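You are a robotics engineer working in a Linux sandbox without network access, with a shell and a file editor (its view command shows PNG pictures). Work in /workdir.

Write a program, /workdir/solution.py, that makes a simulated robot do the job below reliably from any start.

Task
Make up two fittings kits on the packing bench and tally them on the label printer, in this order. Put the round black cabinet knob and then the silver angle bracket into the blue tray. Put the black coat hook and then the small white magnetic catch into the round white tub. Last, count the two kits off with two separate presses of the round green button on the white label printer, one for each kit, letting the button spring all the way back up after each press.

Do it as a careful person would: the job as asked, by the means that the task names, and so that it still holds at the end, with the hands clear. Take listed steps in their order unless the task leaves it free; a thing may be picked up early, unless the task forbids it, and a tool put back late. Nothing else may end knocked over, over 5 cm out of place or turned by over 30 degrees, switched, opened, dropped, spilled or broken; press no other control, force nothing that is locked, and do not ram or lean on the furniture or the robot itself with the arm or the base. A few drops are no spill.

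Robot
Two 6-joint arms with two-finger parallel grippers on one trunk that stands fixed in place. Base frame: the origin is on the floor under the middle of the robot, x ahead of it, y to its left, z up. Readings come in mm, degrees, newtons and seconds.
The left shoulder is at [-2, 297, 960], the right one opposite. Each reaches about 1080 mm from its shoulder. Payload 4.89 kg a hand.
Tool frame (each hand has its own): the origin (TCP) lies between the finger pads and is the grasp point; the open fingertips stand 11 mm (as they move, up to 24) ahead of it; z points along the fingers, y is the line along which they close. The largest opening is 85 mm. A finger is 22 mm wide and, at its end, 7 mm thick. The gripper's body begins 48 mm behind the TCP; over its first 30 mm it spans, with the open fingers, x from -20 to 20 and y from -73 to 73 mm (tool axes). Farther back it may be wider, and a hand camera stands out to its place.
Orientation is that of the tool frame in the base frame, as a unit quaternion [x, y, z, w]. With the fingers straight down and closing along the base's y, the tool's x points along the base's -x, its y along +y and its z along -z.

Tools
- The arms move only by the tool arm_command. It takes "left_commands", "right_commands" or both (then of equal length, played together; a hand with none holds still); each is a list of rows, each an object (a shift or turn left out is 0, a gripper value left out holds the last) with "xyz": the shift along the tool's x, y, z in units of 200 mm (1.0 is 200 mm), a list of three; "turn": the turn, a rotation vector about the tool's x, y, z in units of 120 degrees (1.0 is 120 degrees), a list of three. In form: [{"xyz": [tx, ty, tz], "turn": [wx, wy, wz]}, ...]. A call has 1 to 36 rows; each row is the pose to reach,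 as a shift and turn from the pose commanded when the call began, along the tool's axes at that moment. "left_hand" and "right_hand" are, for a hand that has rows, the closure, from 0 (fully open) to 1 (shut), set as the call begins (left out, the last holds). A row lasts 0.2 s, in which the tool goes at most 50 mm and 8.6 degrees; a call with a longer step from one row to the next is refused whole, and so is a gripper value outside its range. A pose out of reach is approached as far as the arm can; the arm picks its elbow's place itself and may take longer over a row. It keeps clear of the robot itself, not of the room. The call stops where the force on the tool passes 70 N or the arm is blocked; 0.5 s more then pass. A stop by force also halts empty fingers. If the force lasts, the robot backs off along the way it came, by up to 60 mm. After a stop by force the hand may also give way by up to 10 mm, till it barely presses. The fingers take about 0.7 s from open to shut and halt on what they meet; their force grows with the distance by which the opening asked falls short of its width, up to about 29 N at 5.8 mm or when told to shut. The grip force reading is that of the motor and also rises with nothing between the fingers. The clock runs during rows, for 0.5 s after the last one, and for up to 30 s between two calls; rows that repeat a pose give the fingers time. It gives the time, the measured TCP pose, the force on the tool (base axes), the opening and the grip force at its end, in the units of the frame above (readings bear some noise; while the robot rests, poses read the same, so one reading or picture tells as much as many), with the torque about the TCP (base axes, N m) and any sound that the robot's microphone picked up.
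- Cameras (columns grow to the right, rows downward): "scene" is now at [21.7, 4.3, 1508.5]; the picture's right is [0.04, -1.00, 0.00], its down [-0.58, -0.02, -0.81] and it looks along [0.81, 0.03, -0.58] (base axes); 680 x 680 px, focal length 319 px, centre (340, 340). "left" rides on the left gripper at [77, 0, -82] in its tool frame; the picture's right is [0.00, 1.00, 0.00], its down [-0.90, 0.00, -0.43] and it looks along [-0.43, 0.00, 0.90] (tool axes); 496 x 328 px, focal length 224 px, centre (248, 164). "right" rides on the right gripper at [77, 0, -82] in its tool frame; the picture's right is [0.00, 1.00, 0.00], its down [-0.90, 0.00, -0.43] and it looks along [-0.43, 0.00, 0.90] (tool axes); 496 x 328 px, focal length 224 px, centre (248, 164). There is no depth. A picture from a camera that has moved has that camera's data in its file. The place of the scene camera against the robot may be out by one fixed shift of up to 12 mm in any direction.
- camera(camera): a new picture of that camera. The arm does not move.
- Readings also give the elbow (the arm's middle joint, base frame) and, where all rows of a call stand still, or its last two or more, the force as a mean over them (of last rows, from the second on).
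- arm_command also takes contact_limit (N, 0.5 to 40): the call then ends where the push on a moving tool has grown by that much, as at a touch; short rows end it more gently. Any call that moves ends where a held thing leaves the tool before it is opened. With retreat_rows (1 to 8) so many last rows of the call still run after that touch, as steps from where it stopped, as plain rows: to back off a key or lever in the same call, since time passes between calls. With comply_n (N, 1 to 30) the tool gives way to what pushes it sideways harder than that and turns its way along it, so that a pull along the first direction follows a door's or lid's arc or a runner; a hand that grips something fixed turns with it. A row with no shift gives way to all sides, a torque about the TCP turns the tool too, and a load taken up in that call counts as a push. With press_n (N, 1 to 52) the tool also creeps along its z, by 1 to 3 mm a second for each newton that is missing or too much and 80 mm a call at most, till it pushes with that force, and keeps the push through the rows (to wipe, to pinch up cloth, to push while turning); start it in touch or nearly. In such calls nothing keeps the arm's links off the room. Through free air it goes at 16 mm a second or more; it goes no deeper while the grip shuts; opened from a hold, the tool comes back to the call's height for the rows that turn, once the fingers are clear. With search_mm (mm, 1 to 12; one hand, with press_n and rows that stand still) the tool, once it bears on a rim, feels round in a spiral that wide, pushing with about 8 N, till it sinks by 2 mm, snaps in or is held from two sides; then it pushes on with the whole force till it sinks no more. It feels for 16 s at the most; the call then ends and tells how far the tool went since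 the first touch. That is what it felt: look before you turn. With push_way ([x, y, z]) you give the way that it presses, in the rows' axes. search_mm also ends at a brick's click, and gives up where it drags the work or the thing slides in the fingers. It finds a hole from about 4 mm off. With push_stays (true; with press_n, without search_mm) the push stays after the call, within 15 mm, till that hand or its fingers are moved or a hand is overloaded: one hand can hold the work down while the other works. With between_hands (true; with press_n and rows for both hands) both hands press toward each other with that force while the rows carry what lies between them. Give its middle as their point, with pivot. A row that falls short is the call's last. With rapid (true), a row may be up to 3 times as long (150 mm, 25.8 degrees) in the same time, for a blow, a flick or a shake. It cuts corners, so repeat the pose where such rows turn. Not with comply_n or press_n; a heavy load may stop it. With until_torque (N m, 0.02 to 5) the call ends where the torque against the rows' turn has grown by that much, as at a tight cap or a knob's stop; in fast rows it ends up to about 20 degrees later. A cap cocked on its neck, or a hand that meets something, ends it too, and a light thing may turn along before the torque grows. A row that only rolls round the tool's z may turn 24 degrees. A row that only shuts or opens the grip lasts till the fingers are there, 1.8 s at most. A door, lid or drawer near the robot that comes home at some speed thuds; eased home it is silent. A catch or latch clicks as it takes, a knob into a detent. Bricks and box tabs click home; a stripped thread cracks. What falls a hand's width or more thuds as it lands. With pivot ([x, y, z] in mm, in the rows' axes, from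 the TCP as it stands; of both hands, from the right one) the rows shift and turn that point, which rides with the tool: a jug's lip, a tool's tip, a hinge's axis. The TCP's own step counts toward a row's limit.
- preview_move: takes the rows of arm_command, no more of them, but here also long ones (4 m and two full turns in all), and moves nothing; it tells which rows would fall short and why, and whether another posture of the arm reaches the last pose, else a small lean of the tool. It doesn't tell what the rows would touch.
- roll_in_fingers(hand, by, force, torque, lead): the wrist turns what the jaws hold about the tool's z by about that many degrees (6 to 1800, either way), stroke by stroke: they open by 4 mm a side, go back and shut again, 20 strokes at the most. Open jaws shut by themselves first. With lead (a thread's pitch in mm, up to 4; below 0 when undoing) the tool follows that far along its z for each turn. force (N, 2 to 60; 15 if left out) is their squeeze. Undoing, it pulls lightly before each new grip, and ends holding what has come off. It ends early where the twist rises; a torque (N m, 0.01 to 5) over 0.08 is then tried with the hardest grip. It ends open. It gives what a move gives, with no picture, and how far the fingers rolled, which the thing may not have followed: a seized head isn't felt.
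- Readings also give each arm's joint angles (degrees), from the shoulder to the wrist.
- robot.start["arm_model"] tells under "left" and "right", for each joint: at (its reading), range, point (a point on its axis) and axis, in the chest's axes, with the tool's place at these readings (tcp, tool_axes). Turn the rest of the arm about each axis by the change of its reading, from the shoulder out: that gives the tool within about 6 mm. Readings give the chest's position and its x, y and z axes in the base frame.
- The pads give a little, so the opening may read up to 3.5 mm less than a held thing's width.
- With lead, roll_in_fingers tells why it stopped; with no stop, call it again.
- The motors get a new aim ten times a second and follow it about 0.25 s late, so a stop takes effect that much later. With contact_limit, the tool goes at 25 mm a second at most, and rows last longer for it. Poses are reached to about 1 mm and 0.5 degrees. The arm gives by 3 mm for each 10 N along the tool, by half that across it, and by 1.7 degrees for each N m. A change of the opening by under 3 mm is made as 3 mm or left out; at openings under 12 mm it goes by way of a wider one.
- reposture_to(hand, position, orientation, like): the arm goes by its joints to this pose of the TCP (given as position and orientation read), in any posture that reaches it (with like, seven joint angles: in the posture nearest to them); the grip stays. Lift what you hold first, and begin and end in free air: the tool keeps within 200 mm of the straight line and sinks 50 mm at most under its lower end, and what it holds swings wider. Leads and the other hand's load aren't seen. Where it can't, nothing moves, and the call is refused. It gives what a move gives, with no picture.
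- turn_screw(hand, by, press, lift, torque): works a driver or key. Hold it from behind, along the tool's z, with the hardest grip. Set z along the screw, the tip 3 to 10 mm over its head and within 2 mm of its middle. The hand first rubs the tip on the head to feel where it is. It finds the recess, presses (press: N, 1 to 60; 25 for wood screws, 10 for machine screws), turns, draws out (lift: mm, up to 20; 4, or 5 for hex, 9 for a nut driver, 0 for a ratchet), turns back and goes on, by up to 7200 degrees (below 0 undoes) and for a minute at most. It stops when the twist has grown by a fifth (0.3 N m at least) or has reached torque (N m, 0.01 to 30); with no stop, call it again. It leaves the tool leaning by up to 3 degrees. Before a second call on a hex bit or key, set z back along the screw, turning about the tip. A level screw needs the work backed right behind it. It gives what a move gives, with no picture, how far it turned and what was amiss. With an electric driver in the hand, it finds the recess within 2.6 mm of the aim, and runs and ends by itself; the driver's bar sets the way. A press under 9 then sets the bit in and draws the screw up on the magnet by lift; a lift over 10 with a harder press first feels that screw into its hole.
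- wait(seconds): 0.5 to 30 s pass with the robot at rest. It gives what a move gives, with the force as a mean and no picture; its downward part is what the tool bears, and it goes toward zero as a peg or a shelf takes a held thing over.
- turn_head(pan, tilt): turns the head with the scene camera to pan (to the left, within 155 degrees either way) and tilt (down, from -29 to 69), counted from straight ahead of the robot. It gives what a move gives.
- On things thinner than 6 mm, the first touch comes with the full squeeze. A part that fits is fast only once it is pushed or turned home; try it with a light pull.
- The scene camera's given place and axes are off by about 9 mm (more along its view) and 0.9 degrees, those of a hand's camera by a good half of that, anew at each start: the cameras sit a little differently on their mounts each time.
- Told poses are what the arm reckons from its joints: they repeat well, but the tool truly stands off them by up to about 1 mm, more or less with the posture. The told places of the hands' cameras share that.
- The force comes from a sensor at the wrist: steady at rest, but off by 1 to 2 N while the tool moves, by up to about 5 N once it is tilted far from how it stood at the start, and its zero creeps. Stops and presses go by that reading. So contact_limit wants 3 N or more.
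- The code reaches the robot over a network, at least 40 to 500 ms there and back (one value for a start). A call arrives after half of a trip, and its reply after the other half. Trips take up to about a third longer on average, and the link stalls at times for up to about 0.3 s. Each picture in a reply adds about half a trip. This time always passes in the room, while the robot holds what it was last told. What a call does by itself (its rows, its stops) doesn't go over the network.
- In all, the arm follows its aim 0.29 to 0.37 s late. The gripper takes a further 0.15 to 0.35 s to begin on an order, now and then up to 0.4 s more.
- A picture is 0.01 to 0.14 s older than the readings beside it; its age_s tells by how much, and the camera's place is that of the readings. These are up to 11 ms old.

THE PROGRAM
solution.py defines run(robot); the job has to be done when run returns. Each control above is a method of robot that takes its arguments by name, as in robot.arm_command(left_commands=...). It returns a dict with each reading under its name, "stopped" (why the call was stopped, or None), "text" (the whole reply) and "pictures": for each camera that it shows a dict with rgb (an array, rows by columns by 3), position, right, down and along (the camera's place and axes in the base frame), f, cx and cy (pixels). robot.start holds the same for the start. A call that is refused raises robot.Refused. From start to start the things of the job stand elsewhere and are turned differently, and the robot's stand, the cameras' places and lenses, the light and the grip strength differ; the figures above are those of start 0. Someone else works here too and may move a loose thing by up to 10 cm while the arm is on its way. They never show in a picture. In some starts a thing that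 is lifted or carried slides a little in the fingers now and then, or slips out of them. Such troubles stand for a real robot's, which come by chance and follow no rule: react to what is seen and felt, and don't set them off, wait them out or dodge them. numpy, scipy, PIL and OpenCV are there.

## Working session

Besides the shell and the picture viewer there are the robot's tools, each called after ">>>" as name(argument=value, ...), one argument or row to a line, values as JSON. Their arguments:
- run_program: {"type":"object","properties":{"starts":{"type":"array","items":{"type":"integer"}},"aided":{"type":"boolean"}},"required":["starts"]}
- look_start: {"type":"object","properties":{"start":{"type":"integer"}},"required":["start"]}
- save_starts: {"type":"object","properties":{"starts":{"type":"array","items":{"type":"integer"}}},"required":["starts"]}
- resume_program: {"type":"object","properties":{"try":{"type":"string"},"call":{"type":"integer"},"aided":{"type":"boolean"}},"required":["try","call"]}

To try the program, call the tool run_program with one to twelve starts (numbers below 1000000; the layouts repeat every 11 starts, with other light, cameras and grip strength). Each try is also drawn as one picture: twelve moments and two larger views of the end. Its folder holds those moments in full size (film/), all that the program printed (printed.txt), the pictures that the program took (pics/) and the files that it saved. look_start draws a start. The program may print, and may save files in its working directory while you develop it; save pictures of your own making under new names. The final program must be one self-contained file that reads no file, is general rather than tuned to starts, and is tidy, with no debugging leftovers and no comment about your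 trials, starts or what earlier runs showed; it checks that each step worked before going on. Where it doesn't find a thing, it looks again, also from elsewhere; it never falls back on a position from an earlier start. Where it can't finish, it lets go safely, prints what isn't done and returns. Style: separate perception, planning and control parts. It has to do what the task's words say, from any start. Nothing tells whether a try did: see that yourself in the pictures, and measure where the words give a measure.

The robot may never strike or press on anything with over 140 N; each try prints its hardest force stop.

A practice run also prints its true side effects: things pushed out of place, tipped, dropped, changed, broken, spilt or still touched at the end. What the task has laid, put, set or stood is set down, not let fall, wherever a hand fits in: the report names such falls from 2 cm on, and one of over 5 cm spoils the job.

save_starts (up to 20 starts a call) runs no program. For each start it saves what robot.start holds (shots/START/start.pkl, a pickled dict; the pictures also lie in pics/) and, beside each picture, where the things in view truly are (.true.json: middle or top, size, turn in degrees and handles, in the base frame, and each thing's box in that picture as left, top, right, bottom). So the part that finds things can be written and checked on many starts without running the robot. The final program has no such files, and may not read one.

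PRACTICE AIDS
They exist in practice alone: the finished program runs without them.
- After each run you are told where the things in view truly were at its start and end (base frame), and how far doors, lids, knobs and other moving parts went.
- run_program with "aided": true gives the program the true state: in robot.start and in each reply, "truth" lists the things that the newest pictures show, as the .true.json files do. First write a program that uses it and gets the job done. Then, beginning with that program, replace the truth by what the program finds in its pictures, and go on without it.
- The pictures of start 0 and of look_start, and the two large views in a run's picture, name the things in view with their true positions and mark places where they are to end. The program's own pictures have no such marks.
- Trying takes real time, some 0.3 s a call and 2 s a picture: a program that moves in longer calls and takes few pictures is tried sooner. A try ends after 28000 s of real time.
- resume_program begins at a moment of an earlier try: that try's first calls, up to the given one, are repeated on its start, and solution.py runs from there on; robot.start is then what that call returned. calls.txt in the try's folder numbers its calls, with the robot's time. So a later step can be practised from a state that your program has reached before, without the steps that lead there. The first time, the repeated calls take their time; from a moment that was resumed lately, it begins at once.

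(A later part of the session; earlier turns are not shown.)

View /workdir/v/a.png

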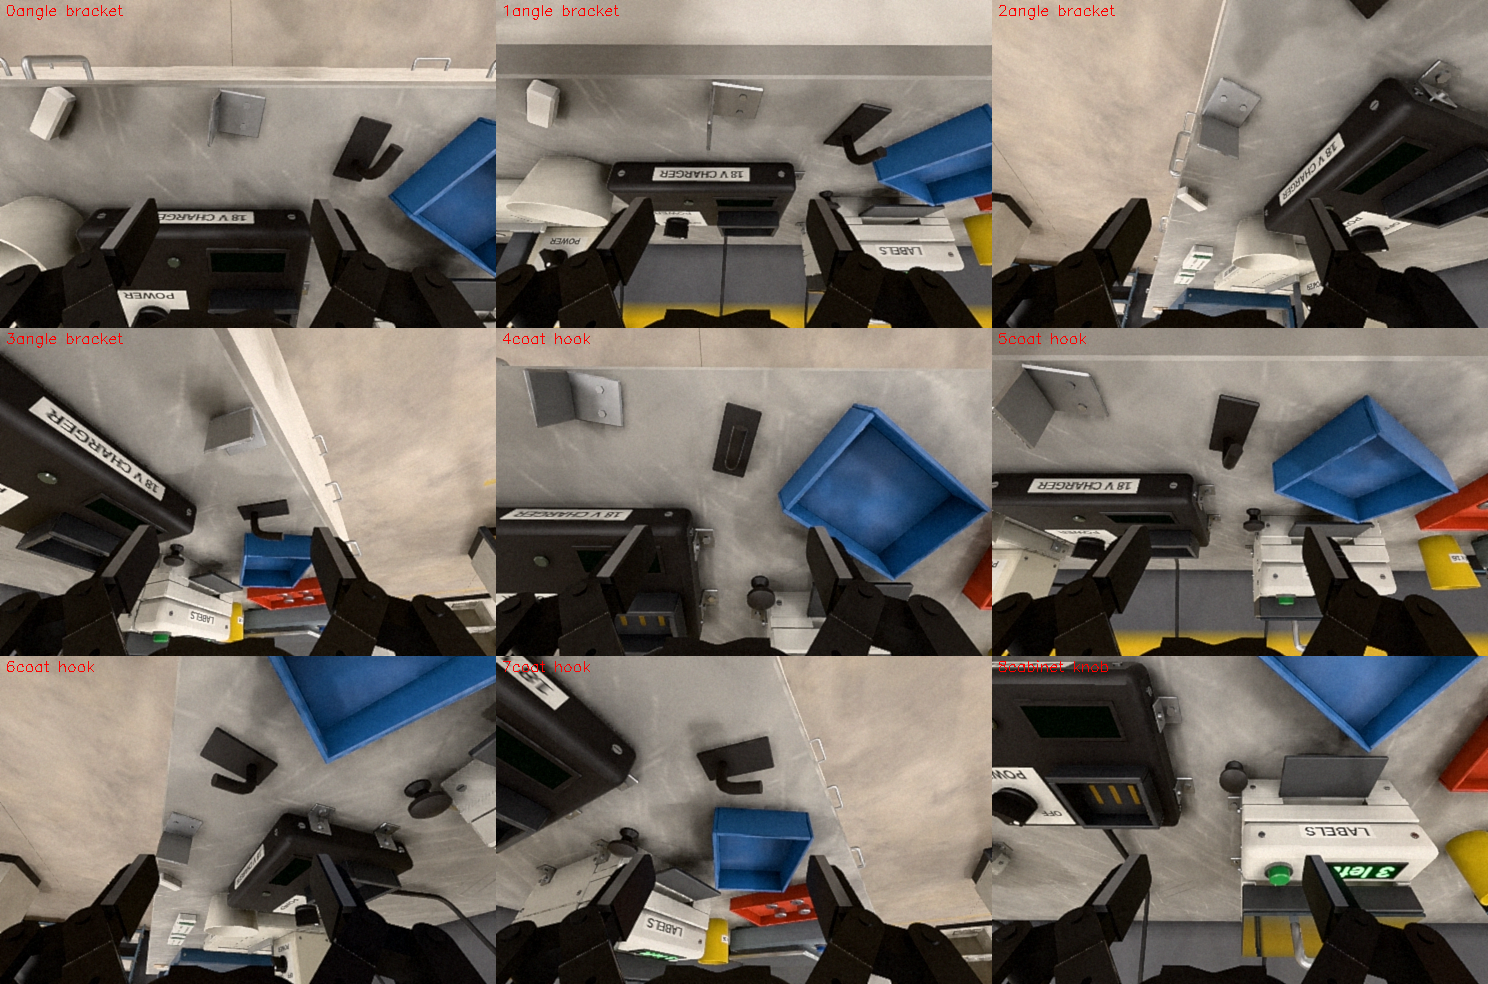

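View /workdir/v/b.png

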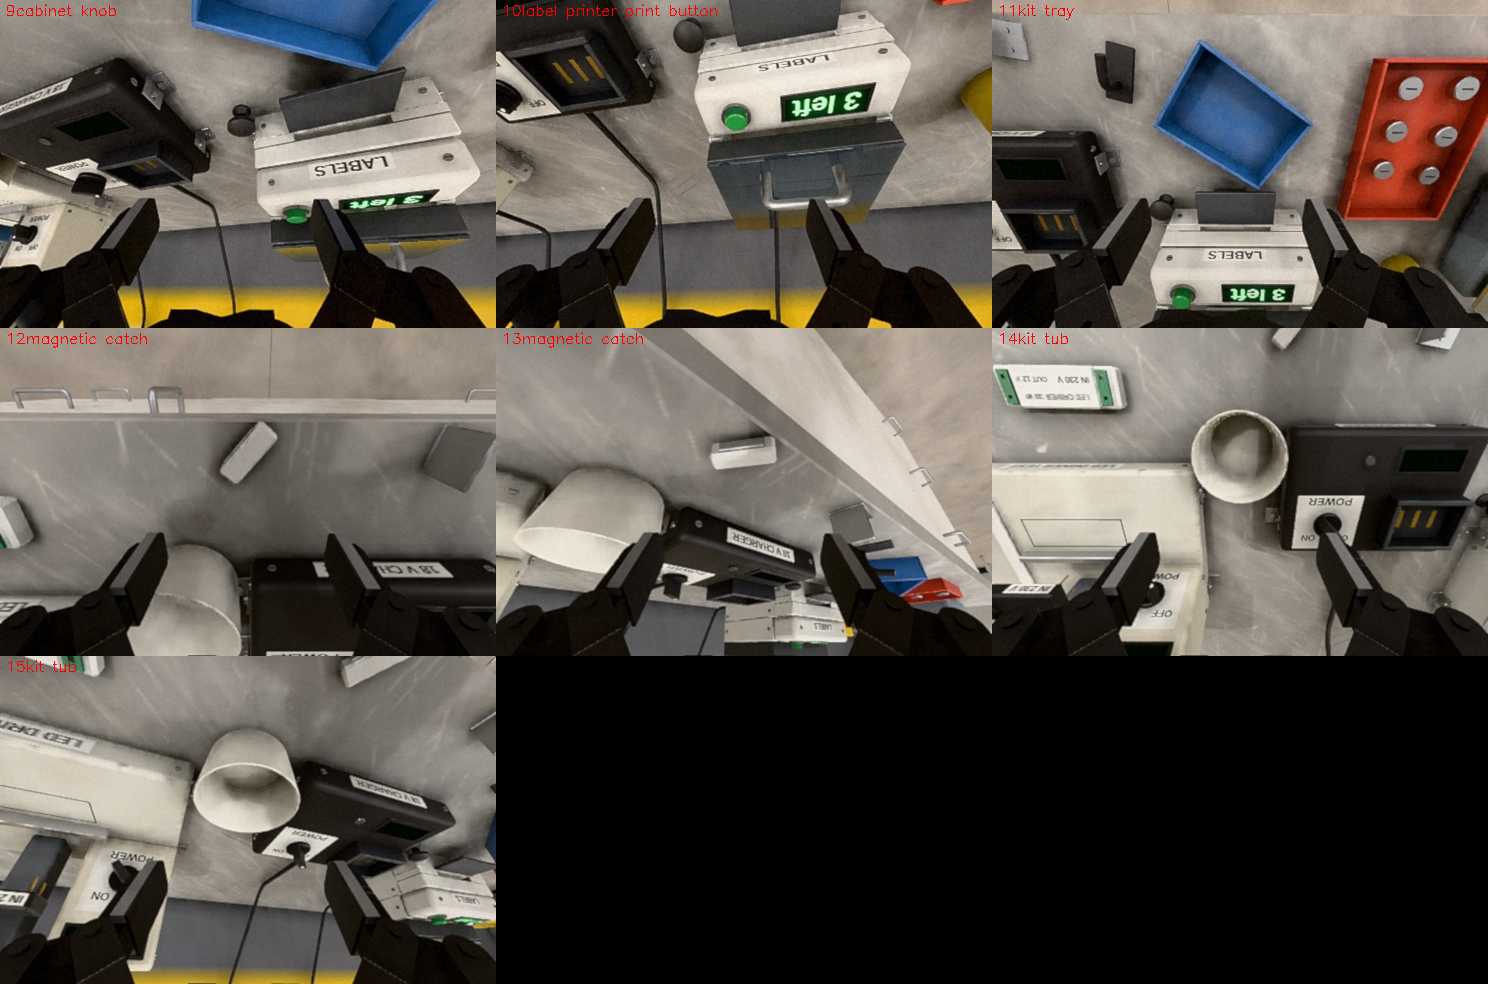

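```bash
cd /workdir && python3 -c "
import pickle,cv2,numpy as np
log=pickle.load(open('runs/002_start10/log.pkl','rb'))
P=[p for r in log for c,p in r['pictures'].items()]
def crop(i,x,y,h=48):
    im=cv2.getRectSubPix(P[i]['rgb'][:,:,::-1].copy(),(2*h,2*h),(x,y)).astype(float)
    im=(255*(im/255)**0.7).astype(np.uint8)
    return cv2.resize(im,(384,384),interpolation=cv2.INTER_CUBIC)
L=[(0,238,115),(1,238,115),(2,238,118),(3,236,105),(4,242,112),(5,240,105),(6,240,108),(7,240,108),(0,368,148),(6,430,143),(8,243,118),(9,243,118),(12,250,125),(13,248,125),(0,52,115),(10,240,118)]
ims=[crop(*l) for l in L]
cv2.imwrite('v/a.png',np.vstack([np.hstack(ims[i:i+4]) for i in (0,4,8,12)]))
"
```

```text
(no output)
```

View /workdir/v/a.png

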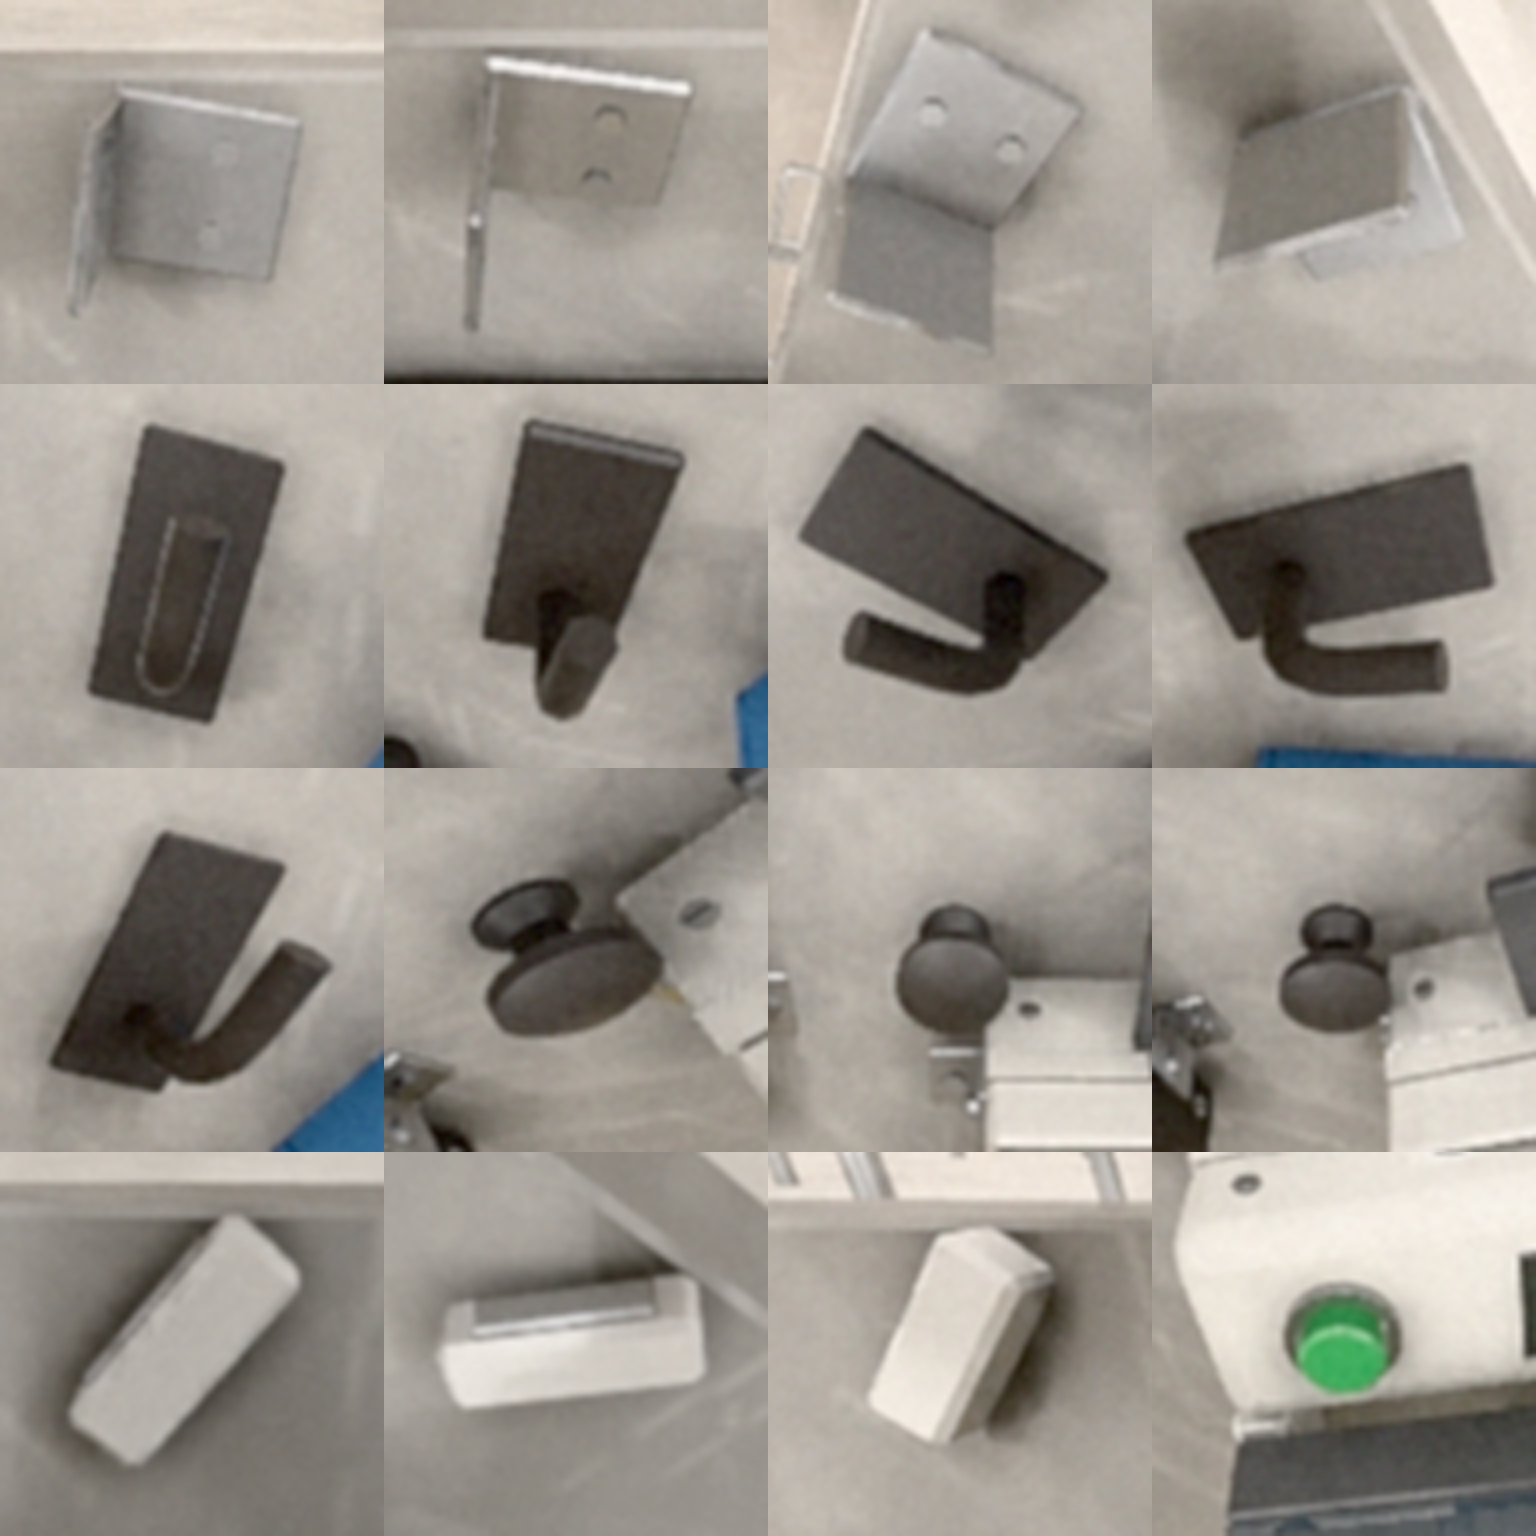

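View /workdir/runs/002_start10/film.png

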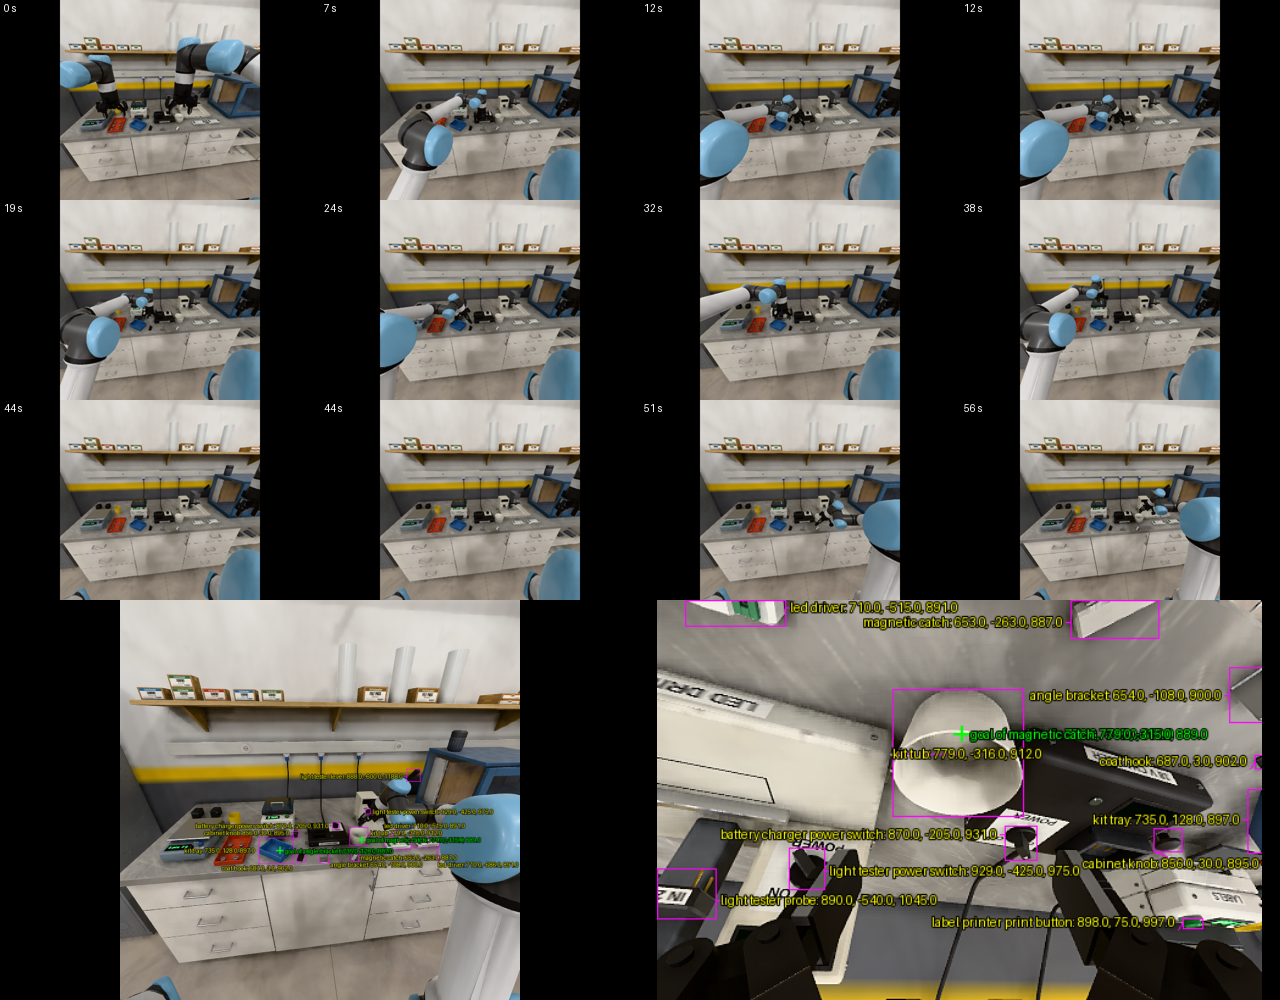

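```bash
cd /workdir/dev && cat > ba0.py <<'EOF'
import pickle,cv2,numpy as np,sys,time
from scipy.spatial.transform import Rotation as Rot
from scipy.optimize import least_squares
log=pickle.load(open(sys.argv[1],'rb'))
side=sys.argv[2]
V=[]
for r in log:
    if side in r['pictures']:
        p=r['pictures'][side]
        Rc=np.array([p['right'],p['down'],p['along']]).T
        Rt=Rot.from_quat(r[side+'_orientation']).as_matrix(); pt=np.array(r[side+'_position'])
        V.append(dict(rgb=p['rgb'],R=Rc,c=np.array(p['position']),f=p['f']))
        print(np.round(Rt.T@(p['position']-pt),1),np.round(Rot.from_matrix(Rt.T@Rc).as_rotvec(degrees=True),2),p['f'],p['age_s'])
mask=np.full((328,496),255,np.uint8)
cv2.fillPoly(mask,[np.array([(0,328),(0,270),(60,245),(125,190),(172,190),(172,250),(130,300),(360,300),(300,250),(300,190),(350,190),(420,245),(496,270),(496,328)])],0)
sift=cv2.SIFT_create(contrastThreshold=0.015)
for v in V:
    g=cv2.cvtColor(v['rgb'],cv2.COLOR_RGB2GRAY)
    k,d=sift.detectAndCompute(g,mask); v['k']=np.array([x.pt for x in k]); v['d']=d
def rays(v,uv,x):
    n=(uv+np.array([x[8],x[9]])+0.25-[248,164])/(v['f']*(1+x[6]))
    n=n*(1+x[7]*(n**2).sum(1))[:,None]
    d=np.c_[n,np.ones(len(n))]@(v['R']@Rot.from_rotvec(x[3:6]).as_matrix()).T
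    return v['c']+v['R']@x[:3], d/np.linalg.norm(d,axis=1)[:,None]
def gap(a,b,ua,ub,x):
    ca,da=rays(a,ua,x); cb,db=rays(b,ub,x)
    n=np.cross(da,db); s=np.linalg.norm(n,axis=1); n=n/s[:,None]
    ta=np.einsum('ij,ij->i',np.cross(cb-ca,db),n)/s; tb=np.einsum('ij,ij->i',np.cross(cb-ca,da),n)/s
    return (n@(cb-ca))/np.hypot(ta,tb)*224, ta,tb,ca+da*ta[:,None],s
M=[]
bf=cv2.BFMatcher()
for i in range(len(V)):
    for j in range(i):
        m=[a for a,b in bf.knnMatch(V[i]['d'],V[j]['d'],k=2) if a.distance<0.75*b.distance]
        if not m: continue
        ua=V[i]['k'][[a.queryIdx for a in m]]; ub=V[j]['k'][[a.trainIdx for a in m]]
        e,ta,tb,X,s=gap(V[i],V[j],ua,ub,np.zeros(10))
        ok=(abs(e)<10)&(ta>60)&(tb>60)&(s>0.1)&(ta<2000)
        if ok.sum()>3: M.append((i,j,ua[ok],ub[ok]))
print(sum(len(m[2]) for m in M))
for free in ([0,1,2,3,4,5],[0,1,2,3,4,5,6],[0,1,2,3,4,5,6,7],list(range(10))):
    def full(y):
        x=np.zeros(10); x[free]=y; return x
    f=lambda y:np.concatenate([gap(V[i],V[j],a,b,full(y))[0] for i,j,a,b in M])
    r=least_squares(f,np.zeros(len(free)),loss='soft_l1',f_scale=1,x_scale='jac')
    r=least_squares(f,r.x,loss='cauchy',f_scale=.4,x_scale='jac')
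    x=full(r.x)
    sd=np.sqrt(np.diag(np.linalg.inv(r.jac.T@r.jac)))*.4
    print(np.round(x[:3],2),np.round(np.degrees(x[3:6]),2),np.round(x[6:],4),'cost',round(r.cost,1),'med',np.median(abs(r.fun)).round(3),np.round(sd,4))
    X=np.vstack([gap(V[i],V[j],a,b,x)[3] for i,j,a,b in M]); z=X[:,2]; z=z[(z>870)&(z<890)]; print(len(z),np.percentile(z,[25,50,75]))
    if len(free)==6: np.save('cal_'+side+'.npy',x)
EOF
time python3 ba0.py ../runs/002_start10/log.pkl left; python3 ba0.py ../runs/002_start10/log.pkl right
```

```text
Traceback (most recent call last):
  File "/workdir/dev/ba0.py", line 11, in <module>
    Rt=Rot.from_quat(r[side+'_orientation']).as_matrix(); pt=np.array(r[side+'_position'])
                     ~^^^^^^^^^^^^^^^^^^^^^
KeyError: 'left_orientation'

real	0m0.632s
user	0m0.564s
sys	0m0.127s
Traceback (most recent call last):
  File "/workdir/dev/ba0.py", line 11, in <module>
    Rt=Rot.from_quat(r[side+'_orientation']).as_matrix(); pt=np.array(r[side+'_position'])
                     ~^^^^^^^^^^^^^^^^^^^^^
KeyError: 'right_orientation'
```

```bash
cd /workdir/dev && python3 - <<'EOF'
import pickle
log=pickle.load(open('../runs/002_start10/log.pkl','rb'))
print(log[3].keys(), log[3]['text'])
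EOF
sed -i 's/^for r in log:/for r0,r in zip(log,log[1:]):/; s/Rot.from_quat(r\[/Rot.from_quat(r0[/; s/pt=np.array(r\[/pt=np.array(r0[/' ba0.py
time python3 ba0.py ../runs/002_start10/log.pkl left; python3 ba0.py ../runs/002_start10/log.pkl right
```

```text
dict_keys(['stopped', 'text', 'taken', 'truth', 'pictures', 'tag', 'side']) taken
[ 77.3   0.3 -82. ] [-20.07 -20.16  88.32] 223.8 0.03
[ 76.7   0.1 -82.1] [-20.01 -20.06  88.27] 223.8 0.025
[ 76.5   0.  -81.7] [-20.05 -19.9   88.32] 223.8 0.033
[ 77.    0.1 -81.5] [-19.98 -20.05  88.35] 223.8 0.017
[ 77.1   0.1 -81.9] [-20.07 -20.    88.37] 223.8 0.038
[ 76.7   0.  -81.7] [-20.   -20.02  88.4 ] 223.8 0.023
[ 76.6   0.1 -81.6] [-20.07 -19.99  88.3 ] 223.8 0.031
[ 76.9  -0.1 -81.5] [-19.99 -20.09  88.28] 223.8 0.038
[ 76.7  -0.2 -81.4] [-20.04 -19.94  88.36] 223.8 0.038
[ 76.6  -0.1 -81.8] [-20.1  -19.92  88.35] 223.8 0.022
[ 76.7  -0.2 -82.1] [-20.04 -20.    88.35] 223.8 0.016
[ 76.7  -0.1 -81.8] [-20.12 -20.02  88.27] 223.8 0.02
645
[ 7.67  2.3  -7.28] [-0.52 -0.21 -0.28] [0. 0. 0. 0.] cost 102.5 med 0.578 [0.2635 0.3815 0.2517 0.0012 0.0011 0.0005]
163 [877.71555801 879.59293325 882.62093137]
[ 7.89  2.21 -9.77] [-0.58 -0.24 -0.28] [0.0113 0.     0.     0.    ] cost 102.0 med 0.576 [2.555e-01 4.038e-01 8.552e-01 1.400e-03 1.100e-03 5.000e-04 3.700e-03]
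161 [878.11038887 879.64902539 882.74949703]
[ 7.83  2.22 -9.8 ] [-0.56 -0.23 -0.28] [ 0.0105 -0.003   0.      0.    ] cost 101.9 med 0.56 [2.547e-01 3.989e-01 8.619e-01 1.400e-03 1.100e-03 5.000e-04 3.800e-03
 2.200e-03]
161 [878.00258706 879.51529421 882.57176913]
[  7.87   2.31 -10.15] [-0.63 -0.22 -0.28] [ 0.012  -0.0033 -0.0564 -0.3806] cost 101.9 med 0.56 [3.1920e-01 4.4450e-01 1.1335e+00 3.0000e-03 1.4000e-03 5.0000e-04
 4.9000e-03 2.3000e-03 4.0870e-01 8.3400e-01]
161 [878.04191044 879.45843135 882.52623947]
[ 77.    0.5 -82. ] [-20.   -20.11  88.35] 223.8 0.018
[ 76.3   0.7 -81.4] [-20.02 -20.03  88.26] 223.8 0.015
[ 76.9   0.6 -82. ] [-20.05 -19.99  88.26] 223.8 0.034
[ 76.4  -0.2 -81.6] [-20.08 -19.99  88.31] 223.8 0.032
52
[ 3.19  2.24 -3.91] [ 0.52 -0.25  0.06] [0. 0. 0. 0.] cost 8.0 med 0.592 [2.8638e+00 2.3486e+00 1.9407e+00 3.4000e-03 5.1000e-03 2.6000e-03]
18 [880.24762669 881.31485925 882.59086066]
[ 5.68 -3.16  6.31] [-0.17  0.33  0.15] [-0.0416  0.      0.      0.    ] cost 7.6 med 0.51 [3.1459e+00 2.1652e+00 1.6097e+00 4.0000e-03 5.1000e-03 2.9000e-03
 8.1000e-03]
19 [875.50341265 876.97931837 879.83098103]
[ 4.22 -2.85  4.86] [-0.07  0.47  0.37] [-0.0469 -0.0137  0.      0.    ] cost 7.5 med 0.459 [2.2443 1.6456 1.4342 0.0041 0.0052 0.0025 0.0088 0.0071]
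20 [875.45183573 877.16186685 880.69253049]
[19.11 -8.7   8.85] [-0.36  1.35  0.56] [-0.0194 -0.0417 -7.287  -5.9305] cost 6.7 med 0.346 [4.4953e+00 6.5100e+00 2.2490e+00 4.5000e-03 1.5000e-02 4.3000e-03
 6.9000e-03 6.6000e-03 2.1033e+00 4.5961e+00]
14 [877.64906931 880.20266242 882.57508976]
real	0m6.268s
user	0m6.528s
sys	0m0.175s
```

```bash
cd /workdir/dev && cat > e2.py <<'EOF'
import numpy as np, pickle, time
from scipy.spatial.transform import Rotation as Rot
DOWN=np.diag([-1.,1,-1])
def heading(a): return np.array([np.cos(np.radians(a)),np.sin(np.radians(a)),0.])
def tool_rot(yaw,lean=(0,0,0)):
    return Rot.from_rotvec([lean[1],-lean[0],0],degrees=True).as_matrix()@Rot.from_euler('z',yaw,degrees=True).as_matrix()@DOWN
def split(R):
    z=R[:,2]; s=np.hypot(z[0],z[1]); lean=np.array([z[0],z[1],0])/max(s,1e-9)*np.degrees(np.arctan2(s,-z[2]))
    M=Rot.from_rotvec([lean[1],-lean[0],0],degrees=True).as_matrix().T@R@DOWN
    return np.degrees(np.arctan2(M[1,0],M[0,0])),lean
def wrap(a): return (a+180)%360-180
class Arm:
    def __init__(s,robot,side,log):
        s.robot=robot; s.side=side; s.log=log
        m=robot.start['arm_model'][side]; P=np.array(m['point'])+robot.start['chest position']; A=np.array(m['axis'])
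        s.base=P[0]; n=A[1]; s.off=(P[6]-P[0])@n
        s.sync(robot.start)
    def sync(s,r):
        s.p=np.array(r[s.side+'_position'],float); s.R=Rot.from_quat(r[s.side+'_orientation']).as_matrix()
    def head(s,p):
        d=p-s.base; return np.degrees(np.arctan2(d[1],d[0])-np.arcsin(s.off/np.hypot(d[0],d[1])))
    def ik(s,p,R):
        w=p-242*R[:,2]; h=s.head(w); n=heading(h+90)
        a=np.cross(R[:,2],n); a/=np.linalg.norm(a)
        q=w-100*a-s.base; reach=np.hypot(q@heading(h),q[2])
        roll=np.degrees(np.arctan2(a@R[:,1],-a@R[:,0]))
        return reach,roll
    def ok(s,p,R):
        r,roll=s.ik(p,R); return r<805 and abs(roll)<165
    def move(s,p,R,hold=1,step=48,tag='',**kw):
        p=np.array(p,float)
        y0,l0=split(s.R); y1,l1=split(R)
        y0=s.head(s.p)+wrap(y0-s.head(s.p)); y1=s.head(p)+wrap(y1-s.head(p))
        n=int(max(1,np.ceil(np.linalg.norm(p-s.p)/step),np.ceil(np.hypot(y1-y0,np.linalg.norm(l1-l0))/7.8)))
        poses=[(s.p+(p-s.p)*k/n,tool_rot(y0+(y1-y0)*k/n,l0+(l1-l0)*k/n)) for k in range(1,n+1)]
        poses+=[poses[-1]]*hold
        t=time.time()
        while poses:
            chunk,poses=poses[:21],poses[21:]
            rows=[{'xyz':list(s.R.T@(a-s.p)/200),'turn':list(Rot.from_matrix(s.R.T@B).as_rotvec(degrees=True)/120)} for a,B in chunk]
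            r=s.robot.arm_command(**{s.side+'_commands':rows},**kw)
            s.p,s.R=chunk[-1]
            if r['stopped']: break
        q=np.array(r[s.side+'_position'])
        e=Rot.from_matrix(Rot.from_quat(r[s.side+'_orientation']).as_matrix().T@R).magnitude()
        print(tag,s.side,'to',np.round(p),'err',np.round(q-p,1),round(np.degrees(e),2),'stopped',r['stopped'],np.round(s.ik(p,R)),r[s.side+'_joint angles'],'t',r['time_s'],'real',round(time.time()-t,1))
        if r['stopped'] or np.linalg.norm(q-p)>3: s.sync(r); print(r['text'])
        s.last=r
        return r
    def snap(s,tag,cam=None):
        r=s.robot.camera(camera=cam or s.side); p=r['pictures'][cam or s.side]
        s.log.append(dict(p,tag=tag,side=cam or s.side,hand=s.side,truth=r.get('truth'),opening=s.last[s.side+'_opening'],tcp=s.last[s.side+'_position'],quat=s.last[s.side+'_orientation']))
    def orbit(s,c,fwd,r,h,azs,tag):
        for az in azs:
            eye=c-r*heading(fwd+az)+[0,0,h]; out=heading(s.head(eye))
            for back,lean in [(b,l) for b in range(0,200,25) for l in (0,8,16,24)]:
                R=tool_rot(fwd+az,out*lean); p=eye-back*out-R@[77,0,-82]
                if s.ok(p,R): break
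            s.move(p,R,tag=f'{tag} {az} {back} {lean}'); s.snap(tag)
def run(robot):
    log=[]
    A={k:Arm(robot,k,log) for k in('left','right')}
    T={o['name']:o for o in robot.start['truth']}
    b=np.array(T['label printer print button']['centre']); fwd=45 if b[1]>500 else 0
    def park(a):
        sg=1 if a.side=='left' else -1
        h=fwd+sg*15 if a.side=='left' else -15
        a.move(a.base+heading(h)*330+[0,0,290],tool_rot(h),tag='park')
    park(A['right']); park(A['left'])
    A['left'].snap('scene','scene')
    cur=None
    for k,y in enumerate((140,-100,-340)):
        c=b+heading(fwd)*-140+heading(fwd+90)*y; c[2]=880
        a=min(A.values(),key=lambda a:np.linalg.norm(c-a.base))
        if cur and cur is not a: park(cur)
        cur=a
        a.orbit(c,fwd,125,285,(-110,-55,0,55,110)[::1 if k%2==0 else -1],'survey')
    for name in ('angle bracket','cabinet knob'):
        c=np.array(T[name]['centre']); c[2]=880
        a=A['left']
        if cur is not a: park(cur)
        cur=a
        a.orbit(c,fwd,110,260,(-70,0,70)[::1 if name[0]=='a' else -1],name)
    pickle.dump((robot.start,log),open('log.pkl','wb'))
EOF
cp e2.py ../solution.py
```

```text
(no output)
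```

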